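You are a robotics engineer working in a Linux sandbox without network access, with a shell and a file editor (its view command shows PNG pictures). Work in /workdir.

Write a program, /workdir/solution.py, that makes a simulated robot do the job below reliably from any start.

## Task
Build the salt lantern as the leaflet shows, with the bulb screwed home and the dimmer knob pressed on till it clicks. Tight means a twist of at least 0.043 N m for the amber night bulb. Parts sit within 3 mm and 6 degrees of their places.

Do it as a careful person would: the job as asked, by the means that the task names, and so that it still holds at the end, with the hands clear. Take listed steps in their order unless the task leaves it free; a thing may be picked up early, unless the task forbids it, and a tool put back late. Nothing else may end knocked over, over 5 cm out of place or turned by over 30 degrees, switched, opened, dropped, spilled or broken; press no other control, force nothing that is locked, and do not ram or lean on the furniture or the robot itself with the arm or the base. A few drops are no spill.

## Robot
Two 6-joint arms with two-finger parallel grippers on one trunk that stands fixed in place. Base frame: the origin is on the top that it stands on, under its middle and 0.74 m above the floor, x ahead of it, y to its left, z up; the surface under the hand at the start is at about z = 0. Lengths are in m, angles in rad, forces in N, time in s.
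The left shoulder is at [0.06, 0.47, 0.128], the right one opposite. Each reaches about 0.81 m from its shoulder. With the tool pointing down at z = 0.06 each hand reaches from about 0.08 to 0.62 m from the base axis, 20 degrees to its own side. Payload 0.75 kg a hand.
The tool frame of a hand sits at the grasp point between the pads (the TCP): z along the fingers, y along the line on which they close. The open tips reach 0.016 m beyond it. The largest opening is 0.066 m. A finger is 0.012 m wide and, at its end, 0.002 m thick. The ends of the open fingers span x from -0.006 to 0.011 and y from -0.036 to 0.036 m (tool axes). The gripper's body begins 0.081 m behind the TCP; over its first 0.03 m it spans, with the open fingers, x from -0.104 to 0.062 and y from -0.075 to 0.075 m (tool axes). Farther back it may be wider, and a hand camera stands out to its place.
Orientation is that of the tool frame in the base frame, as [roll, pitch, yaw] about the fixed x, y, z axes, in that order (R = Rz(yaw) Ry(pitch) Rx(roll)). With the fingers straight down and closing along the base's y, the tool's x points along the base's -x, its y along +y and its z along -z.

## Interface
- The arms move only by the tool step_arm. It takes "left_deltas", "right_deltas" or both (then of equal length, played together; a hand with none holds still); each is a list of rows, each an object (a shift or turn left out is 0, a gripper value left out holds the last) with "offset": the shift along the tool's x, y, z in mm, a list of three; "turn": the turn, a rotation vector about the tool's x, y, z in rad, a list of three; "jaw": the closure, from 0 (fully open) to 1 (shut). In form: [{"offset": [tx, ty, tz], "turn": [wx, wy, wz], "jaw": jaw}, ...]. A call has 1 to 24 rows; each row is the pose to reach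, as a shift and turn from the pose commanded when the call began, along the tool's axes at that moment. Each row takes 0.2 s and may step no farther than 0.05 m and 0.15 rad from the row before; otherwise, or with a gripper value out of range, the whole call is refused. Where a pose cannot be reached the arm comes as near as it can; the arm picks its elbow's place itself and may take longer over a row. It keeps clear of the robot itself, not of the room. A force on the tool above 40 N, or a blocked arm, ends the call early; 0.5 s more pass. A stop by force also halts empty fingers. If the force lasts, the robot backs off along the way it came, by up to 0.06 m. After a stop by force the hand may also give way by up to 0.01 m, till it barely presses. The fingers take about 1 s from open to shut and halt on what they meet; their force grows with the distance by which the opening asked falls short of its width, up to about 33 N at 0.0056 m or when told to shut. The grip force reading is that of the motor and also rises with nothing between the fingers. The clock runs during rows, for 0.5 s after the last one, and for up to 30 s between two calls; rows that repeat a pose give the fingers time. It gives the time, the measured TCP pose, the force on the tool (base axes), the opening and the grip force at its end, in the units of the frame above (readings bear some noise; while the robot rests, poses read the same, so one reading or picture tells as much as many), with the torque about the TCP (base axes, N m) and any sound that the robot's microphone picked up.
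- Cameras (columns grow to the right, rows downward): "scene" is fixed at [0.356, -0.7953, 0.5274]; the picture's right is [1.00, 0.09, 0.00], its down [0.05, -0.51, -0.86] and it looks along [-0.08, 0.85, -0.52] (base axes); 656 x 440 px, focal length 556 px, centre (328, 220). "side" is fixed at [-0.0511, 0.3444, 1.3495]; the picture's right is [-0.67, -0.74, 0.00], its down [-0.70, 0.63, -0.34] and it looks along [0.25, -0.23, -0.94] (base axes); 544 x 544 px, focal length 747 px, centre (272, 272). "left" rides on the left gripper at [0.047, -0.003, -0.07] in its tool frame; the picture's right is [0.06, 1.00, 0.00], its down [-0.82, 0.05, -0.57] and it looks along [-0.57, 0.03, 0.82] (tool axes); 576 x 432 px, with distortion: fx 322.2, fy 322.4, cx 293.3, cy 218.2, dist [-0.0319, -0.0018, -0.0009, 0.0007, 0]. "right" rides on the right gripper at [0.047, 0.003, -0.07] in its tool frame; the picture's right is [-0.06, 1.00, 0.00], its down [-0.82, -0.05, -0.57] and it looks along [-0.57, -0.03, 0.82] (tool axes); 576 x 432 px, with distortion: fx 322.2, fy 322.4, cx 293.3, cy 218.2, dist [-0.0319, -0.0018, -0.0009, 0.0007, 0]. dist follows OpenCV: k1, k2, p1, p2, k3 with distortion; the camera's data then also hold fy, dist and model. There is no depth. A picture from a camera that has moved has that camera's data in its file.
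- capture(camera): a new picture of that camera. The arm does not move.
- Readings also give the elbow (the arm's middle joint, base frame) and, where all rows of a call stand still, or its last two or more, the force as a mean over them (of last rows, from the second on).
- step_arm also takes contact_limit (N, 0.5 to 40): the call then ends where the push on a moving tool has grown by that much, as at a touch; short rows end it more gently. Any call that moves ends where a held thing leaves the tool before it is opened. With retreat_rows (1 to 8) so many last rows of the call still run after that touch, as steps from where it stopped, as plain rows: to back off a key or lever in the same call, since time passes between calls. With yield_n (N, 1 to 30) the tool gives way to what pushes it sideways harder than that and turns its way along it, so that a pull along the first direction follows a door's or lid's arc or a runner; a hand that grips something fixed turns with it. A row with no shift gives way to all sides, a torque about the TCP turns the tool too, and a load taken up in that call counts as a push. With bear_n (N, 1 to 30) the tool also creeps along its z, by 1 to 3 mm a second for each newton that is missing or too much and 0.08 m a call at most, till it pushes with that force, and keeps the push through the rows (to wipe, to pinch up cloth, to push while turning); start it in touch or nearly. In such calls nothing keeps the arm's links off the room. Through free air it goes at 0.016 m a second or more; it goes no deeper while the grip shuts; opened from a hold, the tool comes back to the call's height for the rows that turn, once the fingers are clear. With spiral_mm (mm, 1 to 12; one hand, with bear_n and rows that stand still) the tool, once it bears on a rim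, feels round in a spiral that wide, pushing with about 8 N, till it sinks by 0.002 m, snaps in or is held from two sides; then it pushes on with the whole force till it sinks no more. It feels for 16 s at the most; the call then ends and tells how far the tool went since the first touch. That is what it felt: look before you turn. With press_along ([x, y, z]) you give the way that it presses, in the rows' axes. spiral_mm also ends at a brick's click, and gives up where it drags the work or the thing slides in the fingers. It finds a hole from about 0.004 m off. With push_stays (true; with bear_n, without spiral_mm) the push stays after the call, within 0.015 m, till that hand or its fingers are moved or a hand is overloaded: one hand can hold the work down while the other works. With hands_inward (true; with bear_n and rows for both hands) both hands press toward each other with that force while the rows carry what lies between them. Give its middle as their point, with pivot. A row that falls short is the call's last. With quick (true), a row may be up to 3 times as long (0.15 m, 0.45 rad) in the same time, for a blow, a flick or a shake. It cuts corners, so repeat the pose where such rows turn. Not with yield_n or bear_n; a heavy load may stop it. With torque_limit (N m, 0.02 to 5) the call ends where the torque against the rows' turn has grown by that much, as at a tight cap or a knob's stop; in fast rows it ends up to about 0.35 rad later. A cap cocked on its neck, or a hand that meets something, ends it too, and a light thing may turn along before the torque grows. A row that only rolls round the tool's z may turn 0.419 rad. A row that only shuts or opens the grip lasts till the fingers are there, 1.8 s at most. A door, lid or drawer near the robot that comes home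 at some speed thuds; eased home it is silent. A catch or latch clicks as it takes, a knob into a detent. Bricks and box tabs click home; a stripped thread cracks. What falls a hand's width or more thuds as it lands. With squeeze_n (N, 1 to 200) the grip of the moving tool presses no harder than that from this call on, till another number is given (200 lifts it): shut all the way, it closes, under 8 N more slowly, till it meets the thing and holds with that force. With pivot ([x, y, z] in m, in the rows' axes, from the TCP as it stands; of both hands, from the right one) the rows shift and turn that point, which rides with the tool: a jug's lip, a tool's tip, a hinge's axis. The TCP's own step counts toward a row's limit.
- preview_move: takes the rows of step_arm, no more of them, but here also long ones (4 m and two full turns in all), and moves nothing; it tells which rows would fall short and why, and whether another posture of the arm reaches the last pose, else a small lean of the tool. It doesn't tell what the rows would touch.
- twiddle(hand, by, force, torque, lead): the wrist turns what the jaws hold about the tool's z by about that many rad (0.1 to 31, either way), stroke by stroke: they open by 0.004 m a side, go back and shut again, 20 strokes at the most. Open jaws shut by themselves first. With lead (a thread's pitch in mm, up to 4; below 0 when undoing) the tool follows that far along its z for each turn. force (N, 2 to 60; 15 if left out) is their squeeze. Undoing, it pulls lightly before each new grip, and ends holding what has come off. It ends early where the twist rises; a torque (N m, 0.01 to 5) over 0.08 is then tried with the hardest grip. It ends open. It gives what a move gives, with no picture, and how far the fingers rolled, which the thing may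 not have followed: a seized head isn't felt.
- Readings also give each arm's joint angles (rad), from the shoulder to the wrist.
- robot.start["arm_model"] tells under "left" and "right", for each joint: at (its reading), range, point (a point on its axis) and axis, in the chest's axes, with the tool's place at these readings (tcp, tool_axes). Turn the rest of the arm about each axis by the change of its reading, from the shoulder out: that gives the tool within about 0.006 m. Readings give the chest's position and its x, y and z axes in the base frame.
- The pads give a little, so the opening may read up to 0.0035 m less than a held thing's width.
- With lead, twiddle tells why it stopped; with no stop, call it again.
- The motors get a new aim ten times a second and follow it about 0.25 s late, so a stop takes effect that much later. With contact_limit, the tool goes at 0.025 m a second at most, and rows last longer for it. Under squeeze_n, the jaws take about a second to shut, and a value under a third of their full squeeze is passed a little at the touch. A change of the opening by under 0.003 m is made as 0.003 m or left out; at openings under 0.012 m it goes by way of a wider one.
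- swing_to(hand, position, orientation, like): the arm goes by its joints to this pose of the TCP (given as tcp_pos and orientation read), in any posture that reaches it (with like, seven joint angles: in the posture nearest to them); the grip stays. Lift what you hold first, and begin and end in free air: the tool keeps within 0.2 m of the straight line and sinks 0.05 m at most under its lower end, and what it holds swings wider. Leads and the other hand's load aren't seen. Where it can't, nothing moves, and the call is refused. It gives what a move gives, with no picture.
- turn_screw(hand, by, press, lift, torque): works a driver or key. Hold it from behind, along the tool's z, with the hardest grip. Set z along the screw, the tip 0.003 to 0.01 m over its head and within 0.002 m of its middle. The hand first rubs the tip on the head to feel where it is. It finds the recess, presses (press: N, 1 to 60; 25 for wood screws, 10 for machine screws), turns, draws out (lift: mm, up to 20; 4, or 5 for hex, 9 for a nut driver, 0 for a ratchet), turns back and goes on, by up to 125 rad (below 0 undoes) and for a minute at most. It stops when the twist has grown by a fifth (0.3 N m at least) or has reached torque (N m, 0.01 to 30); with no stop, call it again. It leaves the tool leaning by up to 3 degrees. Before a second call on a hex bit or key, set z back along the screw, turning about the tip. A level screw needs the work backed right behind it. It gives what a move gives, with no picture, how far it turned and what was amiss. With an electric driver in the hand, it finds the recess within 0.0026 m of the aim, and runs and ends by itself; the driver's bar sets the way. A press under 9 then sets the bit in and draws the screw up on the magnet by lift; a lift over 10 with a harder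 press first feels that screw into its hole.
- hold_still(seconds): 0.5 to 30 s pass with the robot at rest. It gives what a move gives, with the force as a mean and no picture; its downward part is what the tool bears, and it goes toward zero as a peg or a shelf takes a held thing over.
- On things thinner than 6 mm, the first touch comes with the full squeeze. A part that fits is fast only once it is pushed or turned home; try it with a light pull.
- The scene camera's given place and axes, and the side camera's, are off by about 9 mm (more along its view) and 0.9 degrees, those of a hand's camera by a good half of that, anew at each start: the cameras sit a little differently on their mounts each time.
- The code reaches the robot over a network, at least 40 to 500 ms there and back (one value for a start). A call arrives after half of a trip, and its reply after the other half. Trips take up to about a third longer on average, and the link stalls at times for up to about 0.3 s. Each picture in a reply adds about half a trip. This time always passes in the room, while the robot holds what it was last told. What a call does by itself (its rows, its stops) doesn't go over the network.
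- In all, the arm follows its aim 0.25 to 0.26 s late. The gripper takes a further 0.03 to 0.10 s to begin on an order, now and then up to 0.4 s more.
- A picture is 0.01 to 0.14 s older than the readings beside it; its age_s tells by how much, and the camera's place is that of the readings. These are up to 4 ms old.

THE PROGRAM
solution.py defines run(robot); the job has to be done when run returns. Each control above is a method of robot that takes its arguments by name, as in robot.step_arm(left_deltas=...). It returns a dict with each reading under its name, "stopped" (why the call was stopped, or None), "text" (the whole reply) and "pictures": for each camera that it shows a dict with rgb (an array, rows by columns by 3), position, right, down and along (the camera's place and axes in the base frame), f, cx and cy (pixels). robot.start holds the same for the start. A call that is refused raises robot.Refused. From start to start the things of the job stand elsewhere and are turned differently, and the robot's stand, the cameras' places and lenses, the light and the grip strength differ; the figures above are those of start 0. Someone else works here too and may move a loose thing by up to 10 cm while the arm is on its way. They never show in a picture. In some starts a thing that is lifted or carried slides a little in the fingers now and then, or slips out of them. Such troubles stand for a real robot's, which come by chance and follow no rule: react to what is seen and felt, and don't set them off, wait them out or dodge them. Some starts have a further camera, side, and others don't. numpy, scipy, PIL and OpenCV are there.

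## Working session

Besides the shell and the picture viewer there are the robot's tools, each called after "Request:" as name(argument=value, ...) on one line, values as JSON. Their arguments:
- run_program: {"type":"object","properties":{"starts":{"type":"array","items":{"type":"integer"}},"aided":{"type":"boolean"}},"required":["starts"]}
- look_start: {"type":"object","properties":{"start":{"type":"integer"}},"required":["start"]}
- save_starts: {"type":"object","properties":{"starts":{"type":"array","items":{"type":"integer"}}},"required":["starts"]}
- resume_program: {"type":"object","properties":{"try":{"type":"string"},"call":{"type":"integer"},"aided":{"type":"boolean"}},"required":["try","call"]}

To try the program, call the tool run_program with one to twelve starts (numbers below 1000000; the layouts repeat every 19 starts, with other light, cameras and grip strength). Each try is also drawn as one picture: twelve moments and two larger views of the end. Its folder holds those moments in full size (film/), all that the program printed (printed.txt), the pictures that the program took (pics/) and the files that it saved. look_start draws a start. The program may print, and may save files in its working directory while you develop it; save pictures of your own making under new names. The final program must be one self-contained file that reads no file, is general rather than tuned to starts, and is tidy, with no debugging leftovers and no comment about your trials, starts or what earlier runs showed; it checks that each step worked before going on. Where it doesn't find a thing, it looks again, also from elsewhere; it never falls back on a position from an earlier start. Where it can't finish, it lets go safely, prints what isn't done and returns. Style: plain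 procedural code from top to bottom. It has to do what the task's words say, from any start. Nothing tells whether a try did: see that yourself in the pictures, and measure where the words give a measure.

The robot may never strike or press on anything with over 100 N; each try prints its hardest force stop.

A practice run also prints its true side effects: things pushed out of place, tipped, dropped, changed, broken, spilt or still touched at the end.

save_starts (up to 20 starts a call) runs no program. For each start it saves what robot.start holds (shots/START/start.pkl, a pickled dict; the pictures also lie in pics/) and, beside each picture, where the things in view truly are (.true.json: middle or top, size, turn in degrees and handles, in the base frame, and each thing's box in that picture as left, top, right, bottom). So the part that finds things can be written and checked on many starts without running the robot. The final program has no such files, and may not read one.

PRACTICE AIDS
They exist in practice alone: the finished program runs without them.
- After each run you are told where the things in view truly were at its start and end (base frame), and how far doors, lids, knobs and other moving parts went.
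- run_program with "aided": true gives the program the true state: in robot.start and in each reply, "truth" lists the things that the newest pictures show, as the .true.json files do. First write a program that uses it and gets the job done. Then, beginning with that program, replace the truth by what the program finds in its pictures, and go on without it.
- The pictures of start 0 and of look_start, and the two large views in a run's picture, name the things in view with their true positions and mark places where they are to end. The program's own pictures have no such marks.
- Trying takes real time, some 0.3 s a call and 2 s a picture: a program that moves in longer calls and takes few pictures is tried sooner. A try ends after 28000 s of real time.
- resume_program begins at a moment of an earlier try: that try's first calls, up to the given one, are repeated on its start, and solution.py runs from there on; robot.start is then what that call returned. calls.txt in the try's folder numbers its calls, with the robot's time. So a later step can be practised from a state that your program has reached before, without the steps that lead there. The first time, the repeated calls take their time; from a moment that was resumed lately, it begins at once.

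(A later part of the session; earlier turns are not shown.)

Request:
run_program(starts=[10,11,12,13,14], aided=true)

```text
start 10: the program ran to its end; ended at 473 s after 204 calls; force stops 0; side effects: none; picture: runs/021_start10/film.png
truly, at the start (base frame, m): lantern plinth middle [0.289, 0.003, 0.034], turned -90.0 degrees; brass reflector middle [0.195, -0.248, 0.012], turned 176.0 degrees; grooved post middle [0.323, -0.147, 0.069], turned -90.0 degrees; grooved post middle [0.323, -0.217, 0.069], turned -90.0 degrees; grooved post middle [0.393, -0.146, 0.069], turned -90.0 degrees; grooved post middle [0.393, -0.216, 0.069], turned -90.0 degrees; salt tile middle [0.23, 0.177, 0.056], turned -90.0 degrees; salt tile middle [0.28, 0.178, 0.056], turned -90.0 degrees; salt tile middle [0.33, 0.178, 0.056], turned -90.0 degrees; salt tile middle [0.38, 0.178, 0.056], turned -90.0 degrees; lantern roof middle [0.284, 0.338, 0.026], turned -90.0 degrees; salt dome middle [0.207, -0.366, 0.027], turned 171.0 degrees; amber night bulb middle [0.103, -0.128, 0.013], turned 47.0 degrees; brass dimmer knob middle [0.388, -0.265, 0.014], turned -15.0 degrees; project board middle [0.307, 0.003, 0.011], turned -90.0 degrees; lantern leaflet middle [0.567, -0.008, 0.133], turned -90.0 degrees
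truly, at the end (base frame, m): lantern plinth middle [0.289, 0.003, 0.034], turned -90.0 degrees; brass reflector middle [0.194, -0.253, 0.012], turned 174.0 degrees; grooved post middle [0.369, -0.121, 0.033], turned -53.0 degrees; grooved post middle [0.323, -0.217, 0.069], turned -90.0 degrees; grooved post middle [0.393, -0.146, 0.069], turned -90.0 degrees; grooved post middle [0.394, -0.218, 0.069], turned -90.0 degrees; salt tile middle [0.17, 0.279, 0.022], turned 98.0 degrees; salt tile middle [0.28, 0.178, 0.056], turned -90.0 degrees; salt tile middle [0.33, 0.179, 0.056], turned -90.0 degrees; salt tile middle [0.38, 0.178, 0.056], turned -90.0 degrees; lantern roof middle [0.286, 0.341, 0.026], turned -86.0 degrees; salt dome middle [0.202, -0.371, 0.027], turned 174.0 degrees; amber night bulb middle [0.033, -0.352, 0.013], turned 113.0 degrees; brass dimmer knob middle [0.341, -0.299, 0.014], turned -26.0 degrees; project board middle [0.307, 0.003, 0.011], turned -90.0 degrees; lantern leaflet middle [0.567, -0.008, 0.133], turned -90.0 degrees

start 11: the program ran to its end; ended at 502 s after 200 calls; force stops 0; side effects: none; picture: runs/021_start11/film.png
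truly, at the start (base frame, m): lantern plinth middle [0.288, 0.0, 0.034], turned -90.0 degrees; brass reflector middle [0.042, -0.22, 0.006], turned -109.0 degrees; grooved post middle [0.321, -0.15, 0.069], turned -90.0 degrees; grooved post middle [0.321, -0.22, 0.069], turned -90.0 degrees; grooved post middle [0.391, -0.15, 0.069], turned -90.0 degrees; grooved post middle [0.391, -0.22, 0.069], turned -90.0 degrees; salt tile middle [0.231, 0.175, 0.056], turned -90.0 degrees; salt tile middle [0.281, 0.175, 0.056], turned -90.0 degrees; salt tile middle [0.331, 0.175, 0.056], turned -90.0 degrees; salt tile middle [0.381, 0.175, 0.056], turned -90.0 degrees; lantern roof middle [0.286, 0.335, 0.026], turned -90.0 degrees; salt dome middle [0.159, -0.355, 0.026], turned 132.0 degrees; amber night bulb middle [0.139, 0.091, 0.013], turned -155.0 degrees; brass dimmer knob middle [0.41, -0.381, 0.014], turned -52.0 degrees; project board middle [0.306, 0.0, 0.011], turned -90.0 degrees; lantern leaflet middle [0.564, -0.024, 0.133], turned -91.0 degrees
truly, at the end (base frame, m): lantern plinth middle [0.288, 0.0, 0.034], turned -90.0 degrees; brass reflector middle [0.048, -0.243, 0.006], turned 49.0 degrees; grooved post middle [0.314, -0.159, 0.083], turned -92.0 degrees; grooved post middle [0.321, -0.22, 0.069], turned -90.0 degrees; grooved post middle [0.391, -0.15, 0.069], turned -90.0 degrees; grooved post middle [0.39, -0.221, 0.069], turned -89.0 degrees; salt tile middle [0.231, 0.175, 0.056], turned -90.0 degrees; salt tile middle [0.281, 0.175, 0.056], turned -90.0 degrees; salt tile middle [0.331, 0.176, 0.056], turned -91.0 degrees; salt tile middle [0.381, 0.175, 0.056], turned -90.0 degrees; lantern roof middle [0.264, 0.347, 0.026], turned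 -90.0 degrees; salt dome middle [0.211, -0.289, 0.028], turned 100.0 degrees; amber night bulb middle [0.139, 0.091, 0.013], turned -155.0 degrees; brass dimmer knob middle [0.4, -0.383, 0.014], turned -52.0 degrees; project board middle [0.306, 0.0, 0.011], turned -90.0 degrees

start 12: the program ran to its end; ended at 521 s after 209 calls; force stops 1, the hardest at 40 N; side effects: none; picture: runs/021_start12/film.png
truly, at the start (base frame, m): lantern plinth middle [0.328, 0.048, 0.034], turned -90.0 degrees; brass reflector middle [0.184, -0.252, 0.009], turned 30.0 degrees; grooved post middle [0.36, -0.102, 0.069], turned -90.0 degrees; grooved post middle [0.36, -0.172, 0.069], turned -90.0 degrees; grooved post middle [0.43, -0.103, 0.069], turned -90.0 degrees; grooved post middle [0.43, -0.173, 0.069], turned -90.0 degrees; salt tile middle [0.271, 0.223, 0.056], turned -90.0 degrees; salt tile middle [0.321, 0.223, 0.056], turned -90.0 degrees; salt tile middle [0.371, 0.223, 0.056], turned -90.0 degrees; salt tile middle [0.421, 0.222, 0.056], turned -90.0 degrees; lantern roof middle [0.327, 0.383, 0.026], turned -90.0 degrees; salt dome middle [0.275, -0.272, 0.027], turned -90.0 degrees; amber night bulb middle [0.566, -0.211, 0.013], turned -156.0 degrees; brass dimmer knob middle [0.471, -0.186, 0.014], turned -80.0 degrees; project board middle [0.346, 0.048, 0.011], turned -90.0 degrees; lantern leaflet middle [0.606, 0.045, 0.133], turned -88.0 degrees
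truly, at the end (base frame, m): lantern plinth middle [0.328, 0.048, 0.034], turned -90.0 degrees; brass reflector middle [0.185, -0.249, 0.009], turned 30.0 degrees; grooved post middle [0.36, -0.102, 0.069], turned -90.0 degrees; grooved post middle [0.344, -0.187, 0.083], turned -90.0 degrees; grooved post middle [0.447, -0.103, 0.07], turned -90.0 degrees; grooved post middle [0.43, -0.173, 0.069], turned -90.0 degrees; salt tile middle [0.271, 0.223, 0.056], turned -90.0 degrees; salt tile middle [0.322, 0.222, 0.056], turned -90.0 degrees; salt tile middle [0.371, 0.223, 0.056], turned -90.0 degrees; salt tile middle [0.456, 0.125, 0.029], turned -160.0 degrees; lantern roof middle [0.326, 0.382, 0.026], turned -91.0 degrees; salt dome middle [0.251, -0.298, 0.027], turned -102.0 degrees; amber night bulb middle [0.585, -0.23, 0.013], turned -3.0 degrees; brass dimmer knob middle [0.538, -0.176, 0.01], turned 83.0 degrees; lantern leaflet middle [0.606, 0.045, 0.133], turned -88.0 degrees; project board middle [0.346, 0.048, 0.011], turned -90.0 degrees

start 13: the program ran to its end; ended at 547 s after 220 calls; force stops 0; side effects: lan roof is still touched; picture: runs/021_start13/film.png
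truly, at the start (base frame, m): lantern plinth middle [0.329, 0.079, 0.034], turned 96.0 degrees; brass reflector middle [0.111, -0.101, 0.006], turned -58.0 degrees; grooved post middle [0.323, -0.042, 0.069], turned -90.0 degrees; grooved post middle [0.323, -0.112, 0.069], turned -90.0 degrees; grooved post middle [0.393, -0.042, 0.069], turned -90.0 degrees; grooved post middle [0.393, -0.112, 0.069], turned -90.0 degrees; salt tile middle [0.233, 0.283, 0.056], turned -90.0 degrees; salt tile middle [0.283, 0.283, 0.056], turned -90.0 degrees; salt tile middle [0.333, 0.283, 0.056], turned -90.0 degrees; salt tile middle [0.383, 0.283, 0.056], turned -90.0 degrees; lantern roof middle [0.288, 0.443, 0.026], turned -90.0 degrees; salt dome middle [0.218, -0.176, 0.027], turned 164.0 degrees; amber night bulb middle [0.235, -0.294, 0.019], turned 52.0 degrees; brass dimmer knob middle [0.443, -0.248, 0.014], turned 52.0 degrees; project board middle [0.308, 0.108, 0.011], turned -90.0 degrees; lantern leaflet middle [0.561, 0.1, 0.133], turned -90.0 degrees
truly, at the end (base frame, m): lantern plinth middle [0.329, 0.079, 0.034], turned 96.0 degrees; brass reflector middle [0.135, -0.088, 0.006], turned -64.0 degrees; grooved post middle [0.354, -0.037, 0.066], turned -52.0 degrees; grooved post middle [0.323, -0.112, 0.069], turned -90.0 degrees; grooved post middle [0.412, -0.042, 0.07], turned -90.0 degrees; grooved post middle [0.394, -0.112, 0.069], turned -90.0 degrees; salt tile middle [0.233, 0.283, 0.056], turned -90.0 degrees; salt tile middle [0.283, 0.283, 0.056], turned -90.0 degrees; salt tile middle [0.359, 0.238, 0.066], turned 8.0 degrees; salt tile middle [0.383, 0.283, 0.056], turned -90.0 degrees; lantern roof middle [0.223, 0.471, 0.052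], turned -92.0 degrees; salt dome middle [0.215, -0.186, 0.027], turned 161.0 degrees; amber night bulb middle [0.217, -0.303, 0.019], turned -37.0 degrees; brass dimmer knob middle [0.442, -0.248, 0.014], turned 53.0 degrees; tray middle [0.256, -0.75, 0.018], turned -90.0 degrees; pillow mist middle [0.086, -0.72, 0.046], turned -90.0 degrees

start 14: the program ran to its end; ended at 566 s after 215 calls; force stops 0; side effects: none; picture: runs/021_start14/film.png
truly, at the start (base frame, m): lantern plinth middle [0.328, 0.056, 0.034], turned -89.0 degrees; brass reflector middle [0.226, -0.187, 0.012], turned 37.0 degrees; grooved post middle [0.363, -0.093, 0.069], turned -89.0 degrees; grooved post middle [0.364, -0.163, 0.069], turned -89.0 degrees; grooved post middle [0.433, -0.092, 0.069], turned -89.0 degrees; grooved post middle [0.434, -0.162, 0.069], turned -89.0 degrees; salt tile middle [0.268, 0.231, 0.056], turned -89.0 degrees; salt tile middle [0.318, 0.231, 0.056], turned -89.0 degrees; salt tile middle [0.368, 0.232, 0.056], turned -89.0 degrees; salt tile middle [0.418, 0.233, 0.056], turned -89.0 degrees; lantern roof middle [0.321, 0.391, 0.026], turned -89.0 degrees; salt dome middle [0.221, -0.302, 0.027], turned 141.0 degrees; amber night bulb middle [0.304, -0.352, 0.019], turned 36.0 degrees; brass dimmer knob middle [0.386, -0.334, 0.014], turned 146.0 degrees; project board middle [0.346, 0.057, 0.011], turned -89.0 degrees; lantern leaflet middle [0.617, 0.043, 0.133], turned -89.0 degrees
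truly, at the end (base frame, m): lantern plinth middle [0.328, 0.056, 0.034], turned -89.0 degrees; brass reflector middle [0.236, -0.17, 0.012], turned 35.0 degrees; grooved post middle [0.307, -0.103, 0.019], turned -12.0 degrees; grooved post middle [0.364, -0.163, 0.069], turned -89.0 degrees; grooved post middle [0.433, -0.092, 0.069], turned -89.0 degrees; grooved post middle [0.495, -0.111, 0.017], turned 3.0 degrees; salt tile middle [0.251, 0.248, 0.071], turned -89.0 degrees; salt tile middle [0.318, 0.231, 0.056], turned -89.0 degrees; salt tile middle [0.364, 0.211, 0.071], turned -70.0 degrees; salt tile middle [0.418, 0.233, 0.056], turned -89.0 degrees; lantern roof middle [0.288, 0.4, 0.026], turned -89.0 degrees; salt dome middle [0.221, -0.302, 0.027], turned 143.0 degrees; amber night bulb middle [0.275, -0.341, 0.019], turned 122.0 degrees; brass dimmer knob middle [0.322, -0.362, 0.014], turned 152.0 degrees
```

```bash
cd /workdir && ls && ls runs | tail -20 && wc -l src/*.py && cat tools/build.py && cat dev/d1.py
```

```text
dev
pics
runs
shots
solution.py
src
start0
tools
v
015_start0
015_start1
015_start2
016_start1
017_start1
018_start0
018_start1
018_start2
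019_start0
019_start3
019_start5
020_start6
020_start7
020_start8
020_start9
021_start10
021_start11
021_start12
021_start13
021_start14
    96 src/a_math.py
   376 src/b_edges.py
   108 src/c_parts.py
   161 src/d_arm.py
   251 src/e_move.py
   337 src/f_see.py
   193 src/g_find.py
   144 src/g_hunt.py
   234 src/h_grip.py
   300 src/i_handle.py
   195 src/j_steps.py
  2395 total
import sys,glob
parts=[open(f).read().rstrip('\n') for f in sorted(glob.glob('/workdir/src/[a-z]_*.py'))]
if len(sys.argv)>1: parts+=[open(f'/workdir/dev/{n}.py').read() for n in ['harness','common']+sys.argv[1:]]
open('/workdir/solution.py','w').write('\n\n\n'.join(parts)+'\n')
compile(open('/workdir/solution.py').read(),'solution.py','exec')
def drop(job,name,part):
    kind=kind_of(name);rng=np.random.default_rng(int(job['fix'][48]*1e6)+DEV['n'])
    k=int(rng.integers(COUNT[kind]));cost,hand,hold=plan_grip(job,name,*world_seats(job,kind,k))
    if not hand: cost,hand,hold=plan_relay(job,name,*world_seats(job,kind,k))
    demand(hand,'no grip');park(job,OTHER[hand]);pick_up(job,name,hand,hold);lift(job,hand,0.03)
    seats,rise=world_seats(job,kind,k);c,i=plan_seat(job,name,seats,rise)
    goal=joints_to(job,hand,shift(z=rise+.01)@seats[i]@hold) if i is not None else joints_to(job,hand,shift(-.03,0,.12)@true_tool(job,hand))
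    route=find_route(job,hand,goal);demand(route,'no route')
    steps=np.vstack([in_steps(hand,a,b,.03) for a,b in zip([job[hand]['q']]+route,route)]);n=max(1,min(len(steps),int(rng.integers(1,part))))
    lag=job[hand]['q']-job[hand]['aim'];job['last seen'][name]=world_of(job['scene'],name);del job['scene'][name]
    if n>1: send(job,hand,list(steps[:n-1]-lag))
    send(job,hand,[steps[n-1]-lag]*2,jaw=max(0,1-(job[hand]['gap']+.006)/WIDEST));job['last seen'][name]=true_tool(job,hand)
    log('DROP',name,true_tool(job,hand)[:3,3]*1e3);lift(job,hand,.03)
_hunt=hunt
def hunt(job,name,shots):
    t=time.process_time();DEV.setdefault('hunts',[]).append((DEV['n'],name,slim(job),[(c,{k:v for k,v in w.items() if k in('rgb','focal','centre','dist','blind')}) for c,w in shots],DEV.get('truth')))
    pickle.dump(DEV['hunts'],open('hunts.pkl','wb'));ok=_hunt(job,name,shots)
    log('HUNT',name,ok,f'{time.process_time()-t:.0f}s',apply(world_of(job['scene'],name),SHAPES[kind_of(name)]['solids'][0,:3])*1e3 if ok else '');say_truth(kind_of(name))
    if not ok and DEV.get('once'): raise Setback('not found')
    return ok
def experiment(robot):
    job=new_job(robot);survey(job);DEV['once']=True
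    r=int(job['fix'][48]*1e6)
    for name,part in(('knob',8),('reflector',8),('bulb',8),('dome',8),(f'post {r%4}',5),(f'tile {r%4}',5),(f'post {(r+2)%4}',12),(f'tile {(r+2)%4}',12),('roof',6)):
        try:
            if name=='bulb': job['scene'][name]['missing']=True
            demand(find_again(job,name),'lost');drop(job,name,part);find_again(job,name)
        except Setback as e: log('SETBACK',name,e)
```

```bash
cd /workdir && grep -hE "DROP|HUNT|truth|SETBACK" runs/021_start*/log.txt | cut -c1-220 | head -200
```

```text
[44] DROP knob [ 322.2 -305.6  215.5]
[51] HUNT knob True 2s [ 337.  -297.8   14.1]
[51]    truth [([0.341, -0.299, 0.014], -26.0, 0)]
[62] DROP reflector [ 184.7 -255.6   87.2]
[70] HUNT reflector True 2s [ 189.6 -251.6    8.6]
[70]    truth [([0.194, -0.253, 0.012], 174.0, 0)]
[83] DROP bulb [  68.7 -141.6  198. ]
[90] HUNT bulb True 2s [  33.3 -348.7   13.7]
[90]    truth [([0.033, -0.352, 0.013], 113.0, 90)]
[101] DROP dome [ 205.9 -352.4  152.8]
[108] HUNT dome True 1s [ 197.6 -368.8   20.1]
[108]    truth [([0.202, -0.371, 0.027], 174.0, 0)]
[118] DROP post 2 [ 309.6 -151.5  128.3]
[125] HUNT post 2 True 4s [ 362.8 -124.2   31.2]
[125]    truth [([0.369, -0.121, 0.033], -53.0, 90), ([0.323, -0.217, 0.069], -90.0, 0), ([0.393, -0.146, 0.069], -90.0, 0), ([0.393, -0.216, 0.069], -90.0, 0)]
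[137] DROP tile 2 [323.2 159.  200.8]
[144] HUNT tile 2 True 4s [326.2 179.6  55.8]
[144]    truth [([0.23, 0.177, 0.056], -90.0, 0), ([0.28, 0.178, 0.056], -90.0, 0), ([0.33, 0.179, 0.056], -90.0, 0), ([0.38, 0.178, 0.056], -90.0, 0)]
[156] DROP post 0 [ 385.3 -207.4  296.8]
[164] HUNT post 0 True 5s [ 392.5 -219.    64.4]
[164]    truth [([0.369, -0.121, 0.033], -53.0, 90), ([0.323, -0.217, 0.069], -90.0, 0), ([0.393, -0.146, 0.069], -90.0, 0), ([0.394, -0.218, 0.069], -90.0, 0)]
[176] DROP tile 0 [222.3  96.  225.4]
[186] HUNT tile 0 True 4s [185.8 291.4  25.9]
[186]    truth [([0.19, 0.286, 0.029], 108.0, 112), ([0.28, 0.178, 0.056], -90.0, 0), ([0.33, 0.179, 0.056], -90.0, 0), ([0.38, 0.178, 0.056], -90.0, 0)]
[197] DROP roof [327.9 340.4  89.4]
[204] HUNT roof True 7s [281.4 342.8  26.4]
[204]    truth [([0.286, 0.341, 0.026], -86.0, 0)]
[48] DROP knob [ 387.8 -386.2  108.6]
[55] HUNT knob True 2s [ 403.5 -382.    13.1]
[55]    truth [([0.4, -0.383, 0.014], -52.0, 0)]
[67] DROP reflector [  77.7 -182.   138.7]
[74] HUNT reflector True 2s [  51.6 -244.1   11.1]
[74]    truth [([0.048, -0.243, 0.006], 49.0, 180)]
[77] SETBACK bulb no grip
[89] DROP dome [ 165.2 -335.3  100.4]
[97] HUNT dome True 1s [ 214.  -286.2   28.2]
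[97]    truth [([0.211, -0.29, 0.028], 100.0, 153)]
[108] DROP post 0 [ 388.  -217.7  135.9]
[116] HUNT post 0 True 4s [ 395.2 -221.5   64.5]
[116]    truth [([0.321, -0.15, 0.069], -90.0, 0), ([0.321, -0.22, 0.069], -90.0, 0), ([0.391, -0.15, 0.069], -90.0, 0), ([0.39, -0.221, 0.069], -89.0, 0)]
[127] DROP tile 0 [228.4 165.2 120.7]
[138] HUNT tile 0 True 3s [231.4 175.9  55.5]
[138]    truth [([0.231, 0.175, 0.056], -90.0, 0), ([0.281, 0.175, 0.056], -90.0, 0), ([0.331, 0.175, 0.056], -90.0, 0), ([0.381, 0.175, 0.056], -90.0, 0)]
[151] DROP post 2 [ 313.9 -146.4  145.4]
[159] HUNT post 2 True 4s [ 318.6 -160.3   78.4]
[159]    truth [([0.314, -0.159, 0.083], -92.0, 0), ([0.321, -0.22, 0.069], -90.0, 0), ([0.391, -0.15, 0.069], -90.0, 0), ([0.39, -0.221, 0.069], -89.0, 0)]
[172] DROP tile 2 [331.9 170.7 193.2]
[179] HUNT tile 2 True 4s [331.4 177.2  55.6]
[179]    truth [([0.231, 0.175, 0.056], -90.0, 0), ([0.281, 0.175, 0.056], -90.0, 0), ([0.331, 0.176, 0.056], -91.0, 0), ([0.381, 0.175, 0.056], -90.0, 0)]
[191] DROP roof [300.8 356.1 137.8]
[200] HUNT roof True 8s [263.6 347.3  26.1]
[200]    truth [([0.264, 0.347, 0.026], -90.0, 0)]
[47] DROP knob [ 485.5 -215.7  197.8]
[55] HUNT knob True 2s [ 535.7 -181.3   11.3]
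[55]    truth [([0.538, -0.176, 0.01], 84.0, 171)]
[67] DROP reflector [ 197.  -229.6   66.5]
[75] HUNT reflector True 2s [ 184.1 -251.2    5.8]
[75]    truth [([0.185, -0.249, 0.009], 30.0, 8)]
[89] DROP bulb [ 567.5 -263.2  117.9]
[97] HUNT bulb True 2s [ 582.6 -240.3   13.5]
[97]    truth [([0.585, -0.23, 0.013], -3.0, 90)]
[109] DROP dome [ 257.8 -285.6  197.4]
[117] HUNT dome True 1s [ 248.9 -300.6   19.9]
[117]    truth [([0.251, -0.298, 0.027], -102.0, 0)]
[129] SETBACK post 1 the fingers did not get hold of the post
[144] DROP tile 1 [325.3 216.6 161.4]
[152] HUNT tile 1 True 5s [323.  218.8  56.4]
[152]    truth [([0.271, 0.223, 0.056], -90.0, 0), ([0.322, 0.222, 0.056], -90.0, 0), ([0.371, 0.223, 0.056], -90.0, 0), ([0.421, 0.222, 0.056], -90.0, 0)]
[166] DROP post 3 [ 329.4 -197.8  187.2]
[173] HUNT post 3 True 4s [ 345.4 -192.3   78.7]
[173]    truth [([0.36, -0.102, 0.069], -90.0, 0), ([0.344, -0.187, 0.083], -90.0, 0), ([0.447, -0.103, 0.07], -90.0, 18), ([0.43, -0.173, 0.069], -90.0, 0)]
[185] DROP tile 3 [428.8 174.6 149.7]
[192] HUNT tile 3 True 4s [457.1 121.   28.7]
[192]    truth [([0.271, 0.223, 0.056], -90.0, 0), ([0.322, 0.222, 0.056], -90.0, 0), ([0.371, 0.223, 0.056], -90.0, 0), ([0.456, 0.125, 0.029], -160.0, 95)]
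[202] DROP roof [363.6 381.6  92.5]
[209] HUNT roof True 6s [329.6 380.5  26.2]
[209]    truth [([0.326, 0.382, 0.026], -91.0, 0)]
[46] DROP knob [ 432.8 -259.    72.3]
[53] HUNT knob True 2s [ 440.6 -251.2   13.7]
[53]    truth [([0.442, -0.248, 0.014], 53.0, 0)]
[67] DROP reflector [147.9 -84.9  59.5]
[77] HUNT reflector True 2s [135.  -91.1   2.4]
[77]    truth [([0.135, -0.088, 0.006], -64.0, 0)]
[90] DROP bulb [ 218.4 -299.7  177. ]
[100] HUNT bulb True 2s [ 213.9 -309.2   19.2]
[100]    truth [([0.217, -0.303, 0.019], -37.0, 91)]
[111] DROP dome [ 205.3 -197.   109.2]
[118] HUNT dome True 1s [ 214.4 -188.7   19.3]
[118]    truth [([0.215, -0.186, 0.027], 161.0, 0)]
[129] DROP post 0 [ 390.9 -108.9  131. ]
[139] HUNT post 0 True 4s [ 396.4 -116.9   64.7]
[139]    truth [([0.323, -0.042, 0.069], -90.0, 0), ([0.323, -0.112, 0.069], -90.0, 0), ([0.393, -0.042, 0.069], -90.0, 0), ([0.394, -0.112, 0.069], -90.0, 0)]
[152] DROP tile 0 [231.6 277.  171. ]
[159] HUNT tile 0 True 5s [233.2 280.7  56.3]
[159]    truth [([0.233, 0.283, 0.056], -90.0, 0), ([0.283, 0.283, 0.056], -90.0, 0), ([0.333, 0.283, 0.056], -90.0, 0), ([0.383, 0.283, 0.056], -90.0, 0)]
[172] DROP post 2 [309.1 -46.3 154.5]
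[179] HUNT post 2 True 4s [353.  -40.2  60.2]
[179]    truth [([0.354, -0.037, 0.066], -53.0, 46), ([0.323, -0.112, 0.069], -90.0, 0), ([0.412, -0.042, 0.069], -90.0, 20), ([0.394, -0.112, 0.069], -90.0, 0)]
[191] DROP tile 2 [368.  149.  244.4]
[199] HUNT tile 2 True 3s [342.5 277.2  29.6]
[199]    truth [([0.233, 0.283, 0.056], -90.0, 0), ([0.283, 0.283, 0.056], -90.0, 0), ([0.359, 0.238, 0.066], 11.0, 90), ([0.383, 0.283, 0.056], -90.0, 0)]
[211] DROP roof [269.2 435.  150. ]
[220] HUNT roof True 9s [223.4 466.9  52.5]
[220]    truth [([0.223, 0.471, 0.052], -92.0, 34)]
[49] DROP knob [ 302.8 -367.7  160.2]
[56] HUNT knob True 2s [ 324.9 -358.5   13.3]
[56]    truth [([0.322, -0.362, 0.014], 152.0, 0)]
[69] DROP reflector [ 247.5 -145.9  155.4]
[77] HUNT reflector True 1s [ 236.3 -167.5    8.7]
[77]    truth [([0.236, -0.17, 0.012], 35.0, 0)]
[90] DROP bulb [ 264.9 -341.2  176.5]
[97] HUNT bulb True 2s [ 274.2 -340.1   19.8]
[97]    truth [([0.275, -0.341, 0.019], 122.0, 90)]
[108] DROP dome [ 219.9 -305.9   86.8]
[116] HUNT dome True 1s [ 223.6 -299.7   20. ]
[116]    truth [([0.221, -0.302, 0.027], 143.0, 0)]
[129] DROP post 0 [ 433.3 -162.4  184. ]
[136] HUNT post 0 True 4s [ 499.  -110.6   18.3]
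[136]    truth [([0.363, -0.093, 0.069], -89.0, 0), ([0.364, -0.163, 0.069], -89.0, 0), ([0.433, -0.092, 0.069], -89.0, 0), ([0.495, -0.111, 0.017], 3.0, 90)]
[148] DROP tile 0 [236.7 258.7 172.5]
[156] HUNT tile 0 True 3s [243.9 249.2  61.2]
[156]    truth [([0.251, 0.248, 0.071], -89.0, 0), ([0.318, 0.231, 0.056], -89.0, 0), ([0.368, 0.232, 0.056], -89.0, 0), ([0.418, 0.233, 0.056], -89.0, 0)]
[167] DROP post 2 [338.2 -31.8 140.1]
[177] HUNT post 2 True 4s [311.2 -95.9  16.7]
[177]    truth [([0.307, -0.103, 0.019], -13.0, 90), ([0.364, -0.163, 0.069], -89.0, 0), ([0.433, -0.092, 0.069], -89.0, 0), ([0.495, -0.111, 0.017], 3.0, 90)]
[189] DROP tile 2 [356.1 210.9 231.1]
[196] HUNT tile 2 True 4s [359.8 215.1  71. ]
[196]    truth [([0.251, 0.248, 0.071], -89.0, 0), ([0.318, 0.231, 0.056], -89.0, 0), ([0.364, 0.211, 0.071], -70.0, 0), ([0.418, 0.233, 0.056], -89.0, 0)]
[207] DROP roof [306.5 411.1 128. ]
[215] HUNT roof True 6s [281.5 403.3  26.3]
[215]    truth [([0.288, 0.4, 0.026], -89.0, 0)]
```

```bash
cd /workdir && nproc && cat src/a_math.py src/c_parts.py src/d_arm.py
```

```text
2
import numpy as np
import cv2
from scipy.spatial.transform import Rotation

MM = 0.001
DEG = np.pi / 180
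UP = np.array([0.0, 0.0, 1.0])


class Setback(Exception):
    """A check has failed; the step is to be taken up again."""


def demand(condition, complaint):
    if not condition:
        raise Setback(complaint)


# ---------------------------------------------------------------- poses (4 x 4 matrices)

def unit(v):
    v = np.asarray(v, float)
    return v / (np.linalg.norm(v, axis=-1, keepdims=True) + 1e-12)


def wrap(angle, period=2 * np.pi):
    return (angle + period / 2) % period - period / 2


def rot(vector):
    return cv2.Rodrigues(np.asarray(vector, float))[0]


def rotvec(matrix):
    return Rotation.from_matrix(matrix).as_rotvec()


def spun(angle, axis):
    """Rotation matrices about the x, y or z axis (0, 1, 2)."""
    out = np.zeros(np.shape(angle) + (3, 3))
    i, j = (axis + 1) % 3, (axis + 2) % 3
    out[..., axis, axis] = 1
    out[..., i, i] = out[..., j, j] = np.cos(angle)
    out[..., j, i], out[..., i, j] = np.sin(angle), -np.sin(angle)
    return out


def pose(position=(0, 0, 0), axes=np.eye(3)):
    out = np.zeros(np.broadcast_shapes(np.shape(position)[:-1], np.shape(axes)[:-2]) + (4, 4))
    out[..., :3, :3], out[..., :3, 3], out[..., 3, 3] = axes, position, 1
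    return out


def shift(x=0.0, y=0.0, z=0.0):
    return pose((x, y, z))


def turn(x=0.0, y=0.0, z=0.0):
    return pose(axes=rot((x, y, z)))


def flat(x, y, z, yaw=0.0):
    return pose(np.stack(np.broadcast_arrays(x, y, z), -1), spun(yaw, 2))


def inv(T):
    return pose(-T[:3, :3].T @ T[:3, 3], T[:3, :3].T)


def apply(T, points):
    moved = np.asarray(points, float) @ np.swapaxes(T[..., :3, :3], -1, -2)
    return moved + (T[:3, 3] if T.ndim == 2 else T[..., None, :3, 3])


def nudge(six):
    return pose(six[:3], rot(six[3:]))


def six_of(T):
    return np.r_[T[:3, 3], rotvec(T[:3, :3])]


def yaw_of(T):
    return np.arctan2(T[1, 0], T[0, 0])


def lean_of(T):
    return np.arccos(np.clip(T[2, 2], -1, 1))


def blend(A, B, part):
    return A @ nudge(six_of(inv(A) @ B) * part)


def grid_of(*ranges):
    return [a.ravel() for a in np.meshgrid(*ranges, indexing='ij')]
# ---------------------------------------------------------------- the kit
# The board's axes: x away from the robot, origin under the mat's middle. The plinth's origin is the foot of its
# socket. Every other part has its origin in the middle of its underside and stands along z as it is built in.

CORNERS = ((1, -1), (1, 1), (-1, 1), (-1, -1))
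MAT_TOP = 0.006
RACK_TOP = 0.021
PLINTH_HIGH = 0.030
POST_REACH = 0.054
HOLE_DEEP = 0.014
POST_HIGH = 0.116
TILE_HIGH = 0.100
ROOF_HIGH = 0.012
SOCKET_HIGH = 0.026
SHAFT_AT = -0.096
SHAFT_HIGH = 0.0075
STAND_AT = (-0.080, -0.145)
POSTS_AT = [(0.050 + 0.035 * a, -0.185 + 0.035 * b) for a, b in CORNERS]
TILES_AT = [(x, 0.175) for x in (-0.075, -0.025, 0.025, 0.075)]
ROOF_AT = (-0.020, 0.335, 0.020)


def board_shape():
    blocks = [(0.050, -0.185, 0.120, 0.120), (*STAND_AT, 0.040, 0.040), (0.0, 0.175, 0.190, 0.120)]
    return shape([pit(rectangle(0, 0, 0.280, 0.840), MAT_TOP), circle(*STAND_AT, RACK_TOP, 0.0073, 12)]
                 + [prism(rectangle(*b), MAT_TOP, RACK_TOP, 4 * MM, False) for b in blocks]
                 + [pit(rectangle(*at, 0.0294, 0.0294), RACK_TOP, 4 * MM) for at in POSTS_AT],
                 [block(*b, 0, RACK_TOP) for b in blocks] + [block(0, 0, 0.280, 0.840, 0, MAT_TOP)])


def plinth_shape():
    slab = (0, -0.018, 0.164, 0.200)
    return shape([prism(rectangle(*slab), -PLINTH_HIGH, 0, 4 * MM, False), circle(0, 0, SOCKET_HIGH, 0.0073, 16)]
                 + [pit(rectangle(a * POST_REACH, b * POST_REACH, 0.0272, 0.0272), 0) for a, b in CORNERS],
                 [block(*slab, -PLINTH_HIGH, 0), rod(0, 0, 0.0102, 0, SOCKET_HIGH),
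                  rod(0, SHAFT_AT, 0.0027, 0, SHAFT_HIGH)],
                 [lathe(0, 0, [(0.0102, 0), (0.0102, SOCKET_HIGH)], 3 * MM),
                  lathe(0, SHAFT_AT, [(0.0027, 0), (0.0027, SHAFT_HIGH)])])


def post_shape():
    """Its grooves open to -x and +y."""
    w, near, far, deep, top = 0.013, -0.0045, 0.0089, 0.005, POST_HIGH
    outline = [(-w, -w), (w, -w), (w, w), (far, w), (far, w - deep), (near, w - deep), (near, w),
               (-w, w), (-w, -near), (deep - w, -near), (deep - w, -far), (-w, -far)]
    return shape([prism(outline, 0, top, 2.7 * MM)],
                 [block(deep / 2, -deep / 2, 2 * w - deep, 2 * w - deep, 0, top),
                  block((near - w) / 2, (w - near) / 2, w + near, w + near, 0, top),
                  block((w + far) / 2, 0, w - far, 2 * w, 0, top), block(0, -(w + far) / 2, 2 * w, w - far, 0, top),
                  rod(0, 0, 0.004, top, top + 0.010)],
                 [lathe(0, 0, [(0.004, top), (0.004, top + 0.010)], 2.6 * MM)])


def tile_shape():
    return shape([prism(rectangle(0, 0, 0.012, 0.090), 0, TILE_HIGH, 3 * MM)],
                 [block(0, 0, 0.011, 0.089, 0.0005, TILE_HIGH - 0.0005)], rounding=0.0015)


def roof_shape():
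    return shape([prism(rectangle(0, 0, 0.146, 0.146), 0, ROOF_HIGH, 4 * MM), circle(0, 0, ROOF_HIGH, 0.0216, 30)]
                 + [circle(a * POST_REACH, b * POST_REACH, ROOF_HIGH, 0.0046, 10) for a, b in CORNERS],
                 [block(0, 0, 0.146, 0.146, 0, ROOF_HIGH)])


def leaflet_shape(wide=0.210):
    """It leans back from its lower edge, which runs along y."""
    back, high = 0.180, 0.268
    face = unit((-high, 0, back))
    ring = [(0, -wide, 0), (0, wide, 0), (back, wide, high), (back, -wide, high)]
    return shape([edge(a, b, face, face) for a, b in zip(ring, ring[1:] + ring[:1])],
                 [block(back * (1 + k / 12) / 2, 0, back * (1 - k / 12), 2 * wide, high * (k - 1) / 12, high * k / 12)
                  for k in range(1, 12)])


def knob_shape():
    return shape([circle(0, 0, 0.016, 0.0116, 30), circle(0, 0, 0, 0.003, 8, -UP)], [rod(0, 0, 0.0127, 0, 0.015)],
                 [lathe(0, 0, MM * np.array([(12.4, 0.5), (12.9, 1.5), (12.9, 14.6), (11.6, 16)]))])


def reflector_shape():
    return shape([circle(0, 0, 0.012, 0.022, 36), circle(0, 0, 0.004, 0.011, 22), circle(0, 0, 0, 0.011, 22, -UP)],
                 [rod(0, 0, 0.026, 0, 0.004)],
                 [lathe(0, 0, [(0.026, 0), (0.026, 0.012)], 2.5 * MM)])


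BULB_GLASS = MM * np.array([(10.5, 14.2), (13.1, 22), (13.1, 46.8), (11.2, 54), (7.1, 58), (1.3, 60)])


def bulb_shape():
    return shape([], [rod(0, 0, 0.010, 0.015, 0.054), rod(0, 0, 0.0124, 0.022, 0.047), rod(0, 0, 0.0055, 0, 0.059)],
                 [lathe(0, 0, BULB_GLASS, 1.7 * MM), lathe(0, 0, MM * np.array([(3, 0), (6.5, 2), (6.5, 20)]), 3 * MM)])


def dome_shape():
    return shape([], [rod(0, 0, 0.0262, 0.005, 0.021), rod(0, 0, 0.019, 0, 0.035), rod(0, 0, 0.010, 0, 0.040)],
                 [lathe(0, 0, MM * np.array([(26.3, 4.5), (27.1, 12), (27.1, 19), (25.3, 27), (19, 36.5), (11, 41), (0, 42)]))])


SHAPES = {'board': board_shape(), 'plinth': plinth_shape(), 'post': post_shape(), 'tile': tile_shape(),
          'roof': roof_shape(), 'leaflet': leaflet_shape(), 'knob': knob_shape(), 'reflector': reflector_shape(),
          'bulb': bulb_shape(), 'dome': dome_shape()}


PARTS = ['knob', 'reflector', 'bulb', 'roof', 'dome'] + [f'{kind} {k}' for kind in ('post', 'tile') for k in range(4)]


def kind_of(name):
    return name.split()[0]
# ---------------------------------------------------------------- the arms' geometry

HANDS = ('right', 'left')
OTHER = {'right': 'left', 'left': 'right'}
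SHOULDER = {'right': np.array([0.06, -0.47, 0.128]), 'left': np.array([0.06, 0.47, 0.128])}
UPPER_ARM = np.array([0.05955, 0.0, 0.3])
FOREARM = 0.3
WRIST_TO_TCP = 0.1998
WIDEST = 0.066
LOWEST = np.array([-2.4, -1.1, 0.42, -2.4, 0.2, -2.95])
HIGHEST = np.array([2.4, 1.17, 2.7, 2.4, 2.12, 2.95])


def links_of(hand, q):
    """The elbow, the wrist and the tool's pose at these joint angles."""
    upper = spun(q[..., 0], 2) @ spun(q[..., 1], 1)
    fore = upper @ spun(q[..., 2], 1)
    axes = fore @ spun(q[..., 3], 2) @ spun(q[..., 4], 1) @ spun(q[..., 5], 2)
    elbow = SHOULDER[hand] + upper @ UPPER_ARM
    wrist = elbow + FOREARM * fore[..., 2]
    return elbow, wrist, pose(wrist + WRIST_TO_TCP * axes[..., 2], axes)


def joints_of(hand, tool):
    """The joint angles of a tool pose, elbow up and wrist bent forward; out of reach, the arm is straight."""
    wrist = tool[..., :3, 3] - WRIST_TO_TCP * tool[..., :3, 2] - SHOULDER[hand]
    upper, kink = np.linalg.norm(UPPER_ARM), np.arctan2(UPPER_ARM[0], UPPER_ARM[2])
    bend = np.arccos(np.clip(((wrist ** 2).sum(-1) - upper ** 2 - FOREARM ** 2) / (2 * upper * FOREARM), -1, 1))
    waist = np.arctan2(wrist[..., 1], wrist[..., 0])
    lift = (np.arctan2(np.hypot(wrist[..., 0], wrist[..., 1]), wrist[..., 2]) - kink
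            - np.arctan2(FOREARM * np.sin(bend), upper + FOREARM * np.cos(bend)))
    rest = np.swapaxes(spun(waist, 2) @ spun(lift + bend + kink, 1), -1, -2) @ tool[..., :3, :3]
    return np.stack([waist, lift, bend + kink, np.arctan2(rest[..., 1, 2], rest[..., 0, 2]),
                     np.arccos(np.clip(rest[..., 2, 2], -1, 1)), np.arctan2(rest[..., 2, 1], -rest[..., 2, 0])], -1)


def strain_of(q):
    """A cost for joint angles near their limits, infinite beyond them."""
    room = np.minimum(q - LOWEST, HIGHEST - q)
    cost = np.maximum(0, 1 - room / (0.3, 0.1, 0.4, 0.8, 0.25, 0.15)) ** 2 @ (1, 1, 4, 1, 1, 1)
    return np.where(room.min(-1) > 0, cost, np.inf)


# ---------------------------------------------------------------- where the hands truly are
# The motors' readings are off by some degrees. job['fix'] holds, for each arm, the offsets of its joints, of its
# base, of its tool and a rest that holds only near the last posture seen; then the board's x, y and yaw.
# Every picture in which a hand's camera finds known things corrects it (a Kalman filter).

FIX_OF = {'right': slice(0, 24), 'left': slice(24, 48)}
LOCAL_DOUBT = doubt_of(0.4, 0.4, 0.12, 0.12)
ARM_DOUBT = np.r_[0.02, 0.02, 0.04, 0.05, 0.04, 0.05, doubt_of(4, 3, 0.6, 0.3), doubt_of(1.5, 2, 0.4, 0.4), LOCAL_DOUBT]


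def fix_parts(fix, hand):
    joints, base, tool, local = fix[FIX_OF[hand]].reshape(4, 6)
    return joints, pose(SHOULDER[hand]) @ nudge(base) @ pose(-SHOULDER[hand]), nudge(tool + local)


def true_links(fix, hand, q):
    joints, base, tool = fix_parts(fix, hand)
    elbow, wrist, read = links_of(hand, q + joints)
    return apply(base, elbow), apply(base, wrist), base @ read @ tool


def true_tool(job, hand, q=None):
    return true_links(job['fix'], hand, job[hand]['q'] if q is None else q)[2]


def joints_to(job, hand, target):
    """The readings at which the tool truly has this pose."""
    joints, base, tool = fix_parts(job['fix'], hand)
    return joints_of(hand, inv(base) @ target @ inv(tool)) - joints


def over_board(fix, hand, q):
    return inv(flat(fix[48], fix[49], 0.0, fix[50])) @ true_links(fix, hand, q)[2]


def fix_slopes(fix, hand, q):
    back = inv(over_board(fix, hand, q))
    slopes = np.zeros((6, len(fix)))
    for i in np.r_[FIX_OF[hand], 48:51]:
        slopes[:, i] = six_of(back @ over_board(fix + 1e-5 * (np.arange(len(fix)) == i), hand, q)) / 1e-5
    return slopes


def age_fix(job, hand):
    """Lets the local part of the fix fade with the way that the arm has gone since it was last seen."""
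    arm = job[hand]
    keep = 0.95 * np.exp(-0.5 * (np.linalg.norm(arm['q'] - arm['seen at']) / 0.4) ** 2)
    local = np.arange(FIX_OF[hand].stop - 6, FIX_OF[hand].stop)
    job['fix'][local] *= keep
    job['spread'][local] *= keep
    job['spread'][:, local] *= keep
    job['spread'][local, local] += (1 - keep ** 2) * LOCAL_DOUBT ** 2
    arm['seen at'] = arm['q']


def tool_doubt(job, hand):
    slopes = fix_slopes(job['fix'], hand, job[hand]['q'])
    return np.sqrt(np.diag(slopes @ job['spread'] @ slopes.T))


def correct_fix(job, hand, seen, spread):
    """Takes in a sighting of the tool's pose over the board, unless it is too far from what was expected."""
    noise = 3 * spread + np.diag(doubt_of(0.15, 0.15, 0.06, 0.06) ** 2)
    fix, q = job['fix'], job[hand]['q']
    for _ in range(3):
        slopes = fix_slopes(fix, hand, q)
        news = six_of(inv(over_board(fix, hand, q)) @ seen) + slopes @ (fix - job['fix'])
        weight = np.linalg.inv(slopes @ job['spread'] @ slopes.T + noise)
        gain = job['spread'] @ slopes.T @ weight
        fix = job['fix'] + gain @ news
    surprise = news @ weight @ news
    if surprise < 60:
        job['fix'], job['spread'] = fix, job['spread'] - gain @ slopes @ job['spread']
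    return surprise < 60


# ---------------------------------------------------------------- the arms' bulk

FINGER_BALLS = MM * np.array([(-1, 2, 14, 2.5), (6, 2, 14, 2.5), (-3, 5, 2, 5), (7, 5, 2, 5), (-7, 9, -12, 7.5),
                              (8, 9, -12, 7.5), (-11, 13, -28, 10), (8, 13, -28, 10), (-16, 18, -48, 13),
                              (8, 18, -48, 13), (-22, 24, -70, 16), (8, 24, -70, 16)])
BODY_BALLS = MM * np.array([(x, y, -97, 18) for x in (-28, 0, 28) for y in (-58, -29, 0, 29, 58)]
                           + [(50, -12, -82, 18), (50, 12, -82, 18), (-88, 0, -110, 29), (-58, 0, -115, 26),
                              (0, 0, -135, 45), (0, 0, -170, 42), (0, 0, -200, 42)])


def hand_balls(gap):
    """Balls (x, y, z, radius in the tool's axes) that fill the fingers and the gripper's body."""
    finger = FINGER_BALLS + (0, gap / 2, 0, 0)
    return np.vstack([finger, finger * (1, -1, 1, 1), BODY_BALLS])


def hand_shape(gap):
    steps = MM * np.array([(2, 3, 15, 7, 2, 16), (0, 7, 28, 14, -14, 2), (-2, 13, 40, 22, -38, -14),
                           (-5, 23, 62, 38, -81, -38)])
    fingers = [block(x, side * (gap / 2 + y), *rest) for x, y, *rest in steps for side in (-1, 1)]
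    return shape(solids=fingers + [block(0, 0, 0.090, 0.150, -0.115, -0.081), block(0.050, 0, 0.036, 0.056, -0.100, -0.064),
                                   block(-0.075, 0, 0.076, 0.050, -0.138, -0.086), rod(0, 0, 0.045, -0.240, -0.115)])


def limb(start, end, radius):
    along = unit(end - start)
    across = unit(np.cross(along, (0.1, 0.9, 0.3)))
    return frame(pose(start, np.column_stack([across, np.cross(along, across), along])), use=0,
                 form=shape(solids=[rod(0, 0, radius, -radius, np.linalg.norm(end - start) + radius)]))


def place_arms(job):
    """Brings the board and the arms in the scene up to date."""
    scene = job['scene']
    if 'board' in scene:
        scene['board']['at'] = flat(job['fix'][48], job['fix'][49], 0.0, job['fix'][50])
    for hand in HANDS:
        elbow, wrist, tool = true_links(job['fix'], hand, job[hand]['q'])
        scene[hand] = frame(tool, form=hand_shape(job[hand]['gap']), use=0)
        scene[hand + ' eye'] = frame(job[hand]['mount'], parent=hand)
        scene[hand + ' forearm'] = limb(elbow, wrist, 0.04)
        scene[hand + ' upper arm'] = limb(SHOULDER[hand], elbow, 0.05)
```

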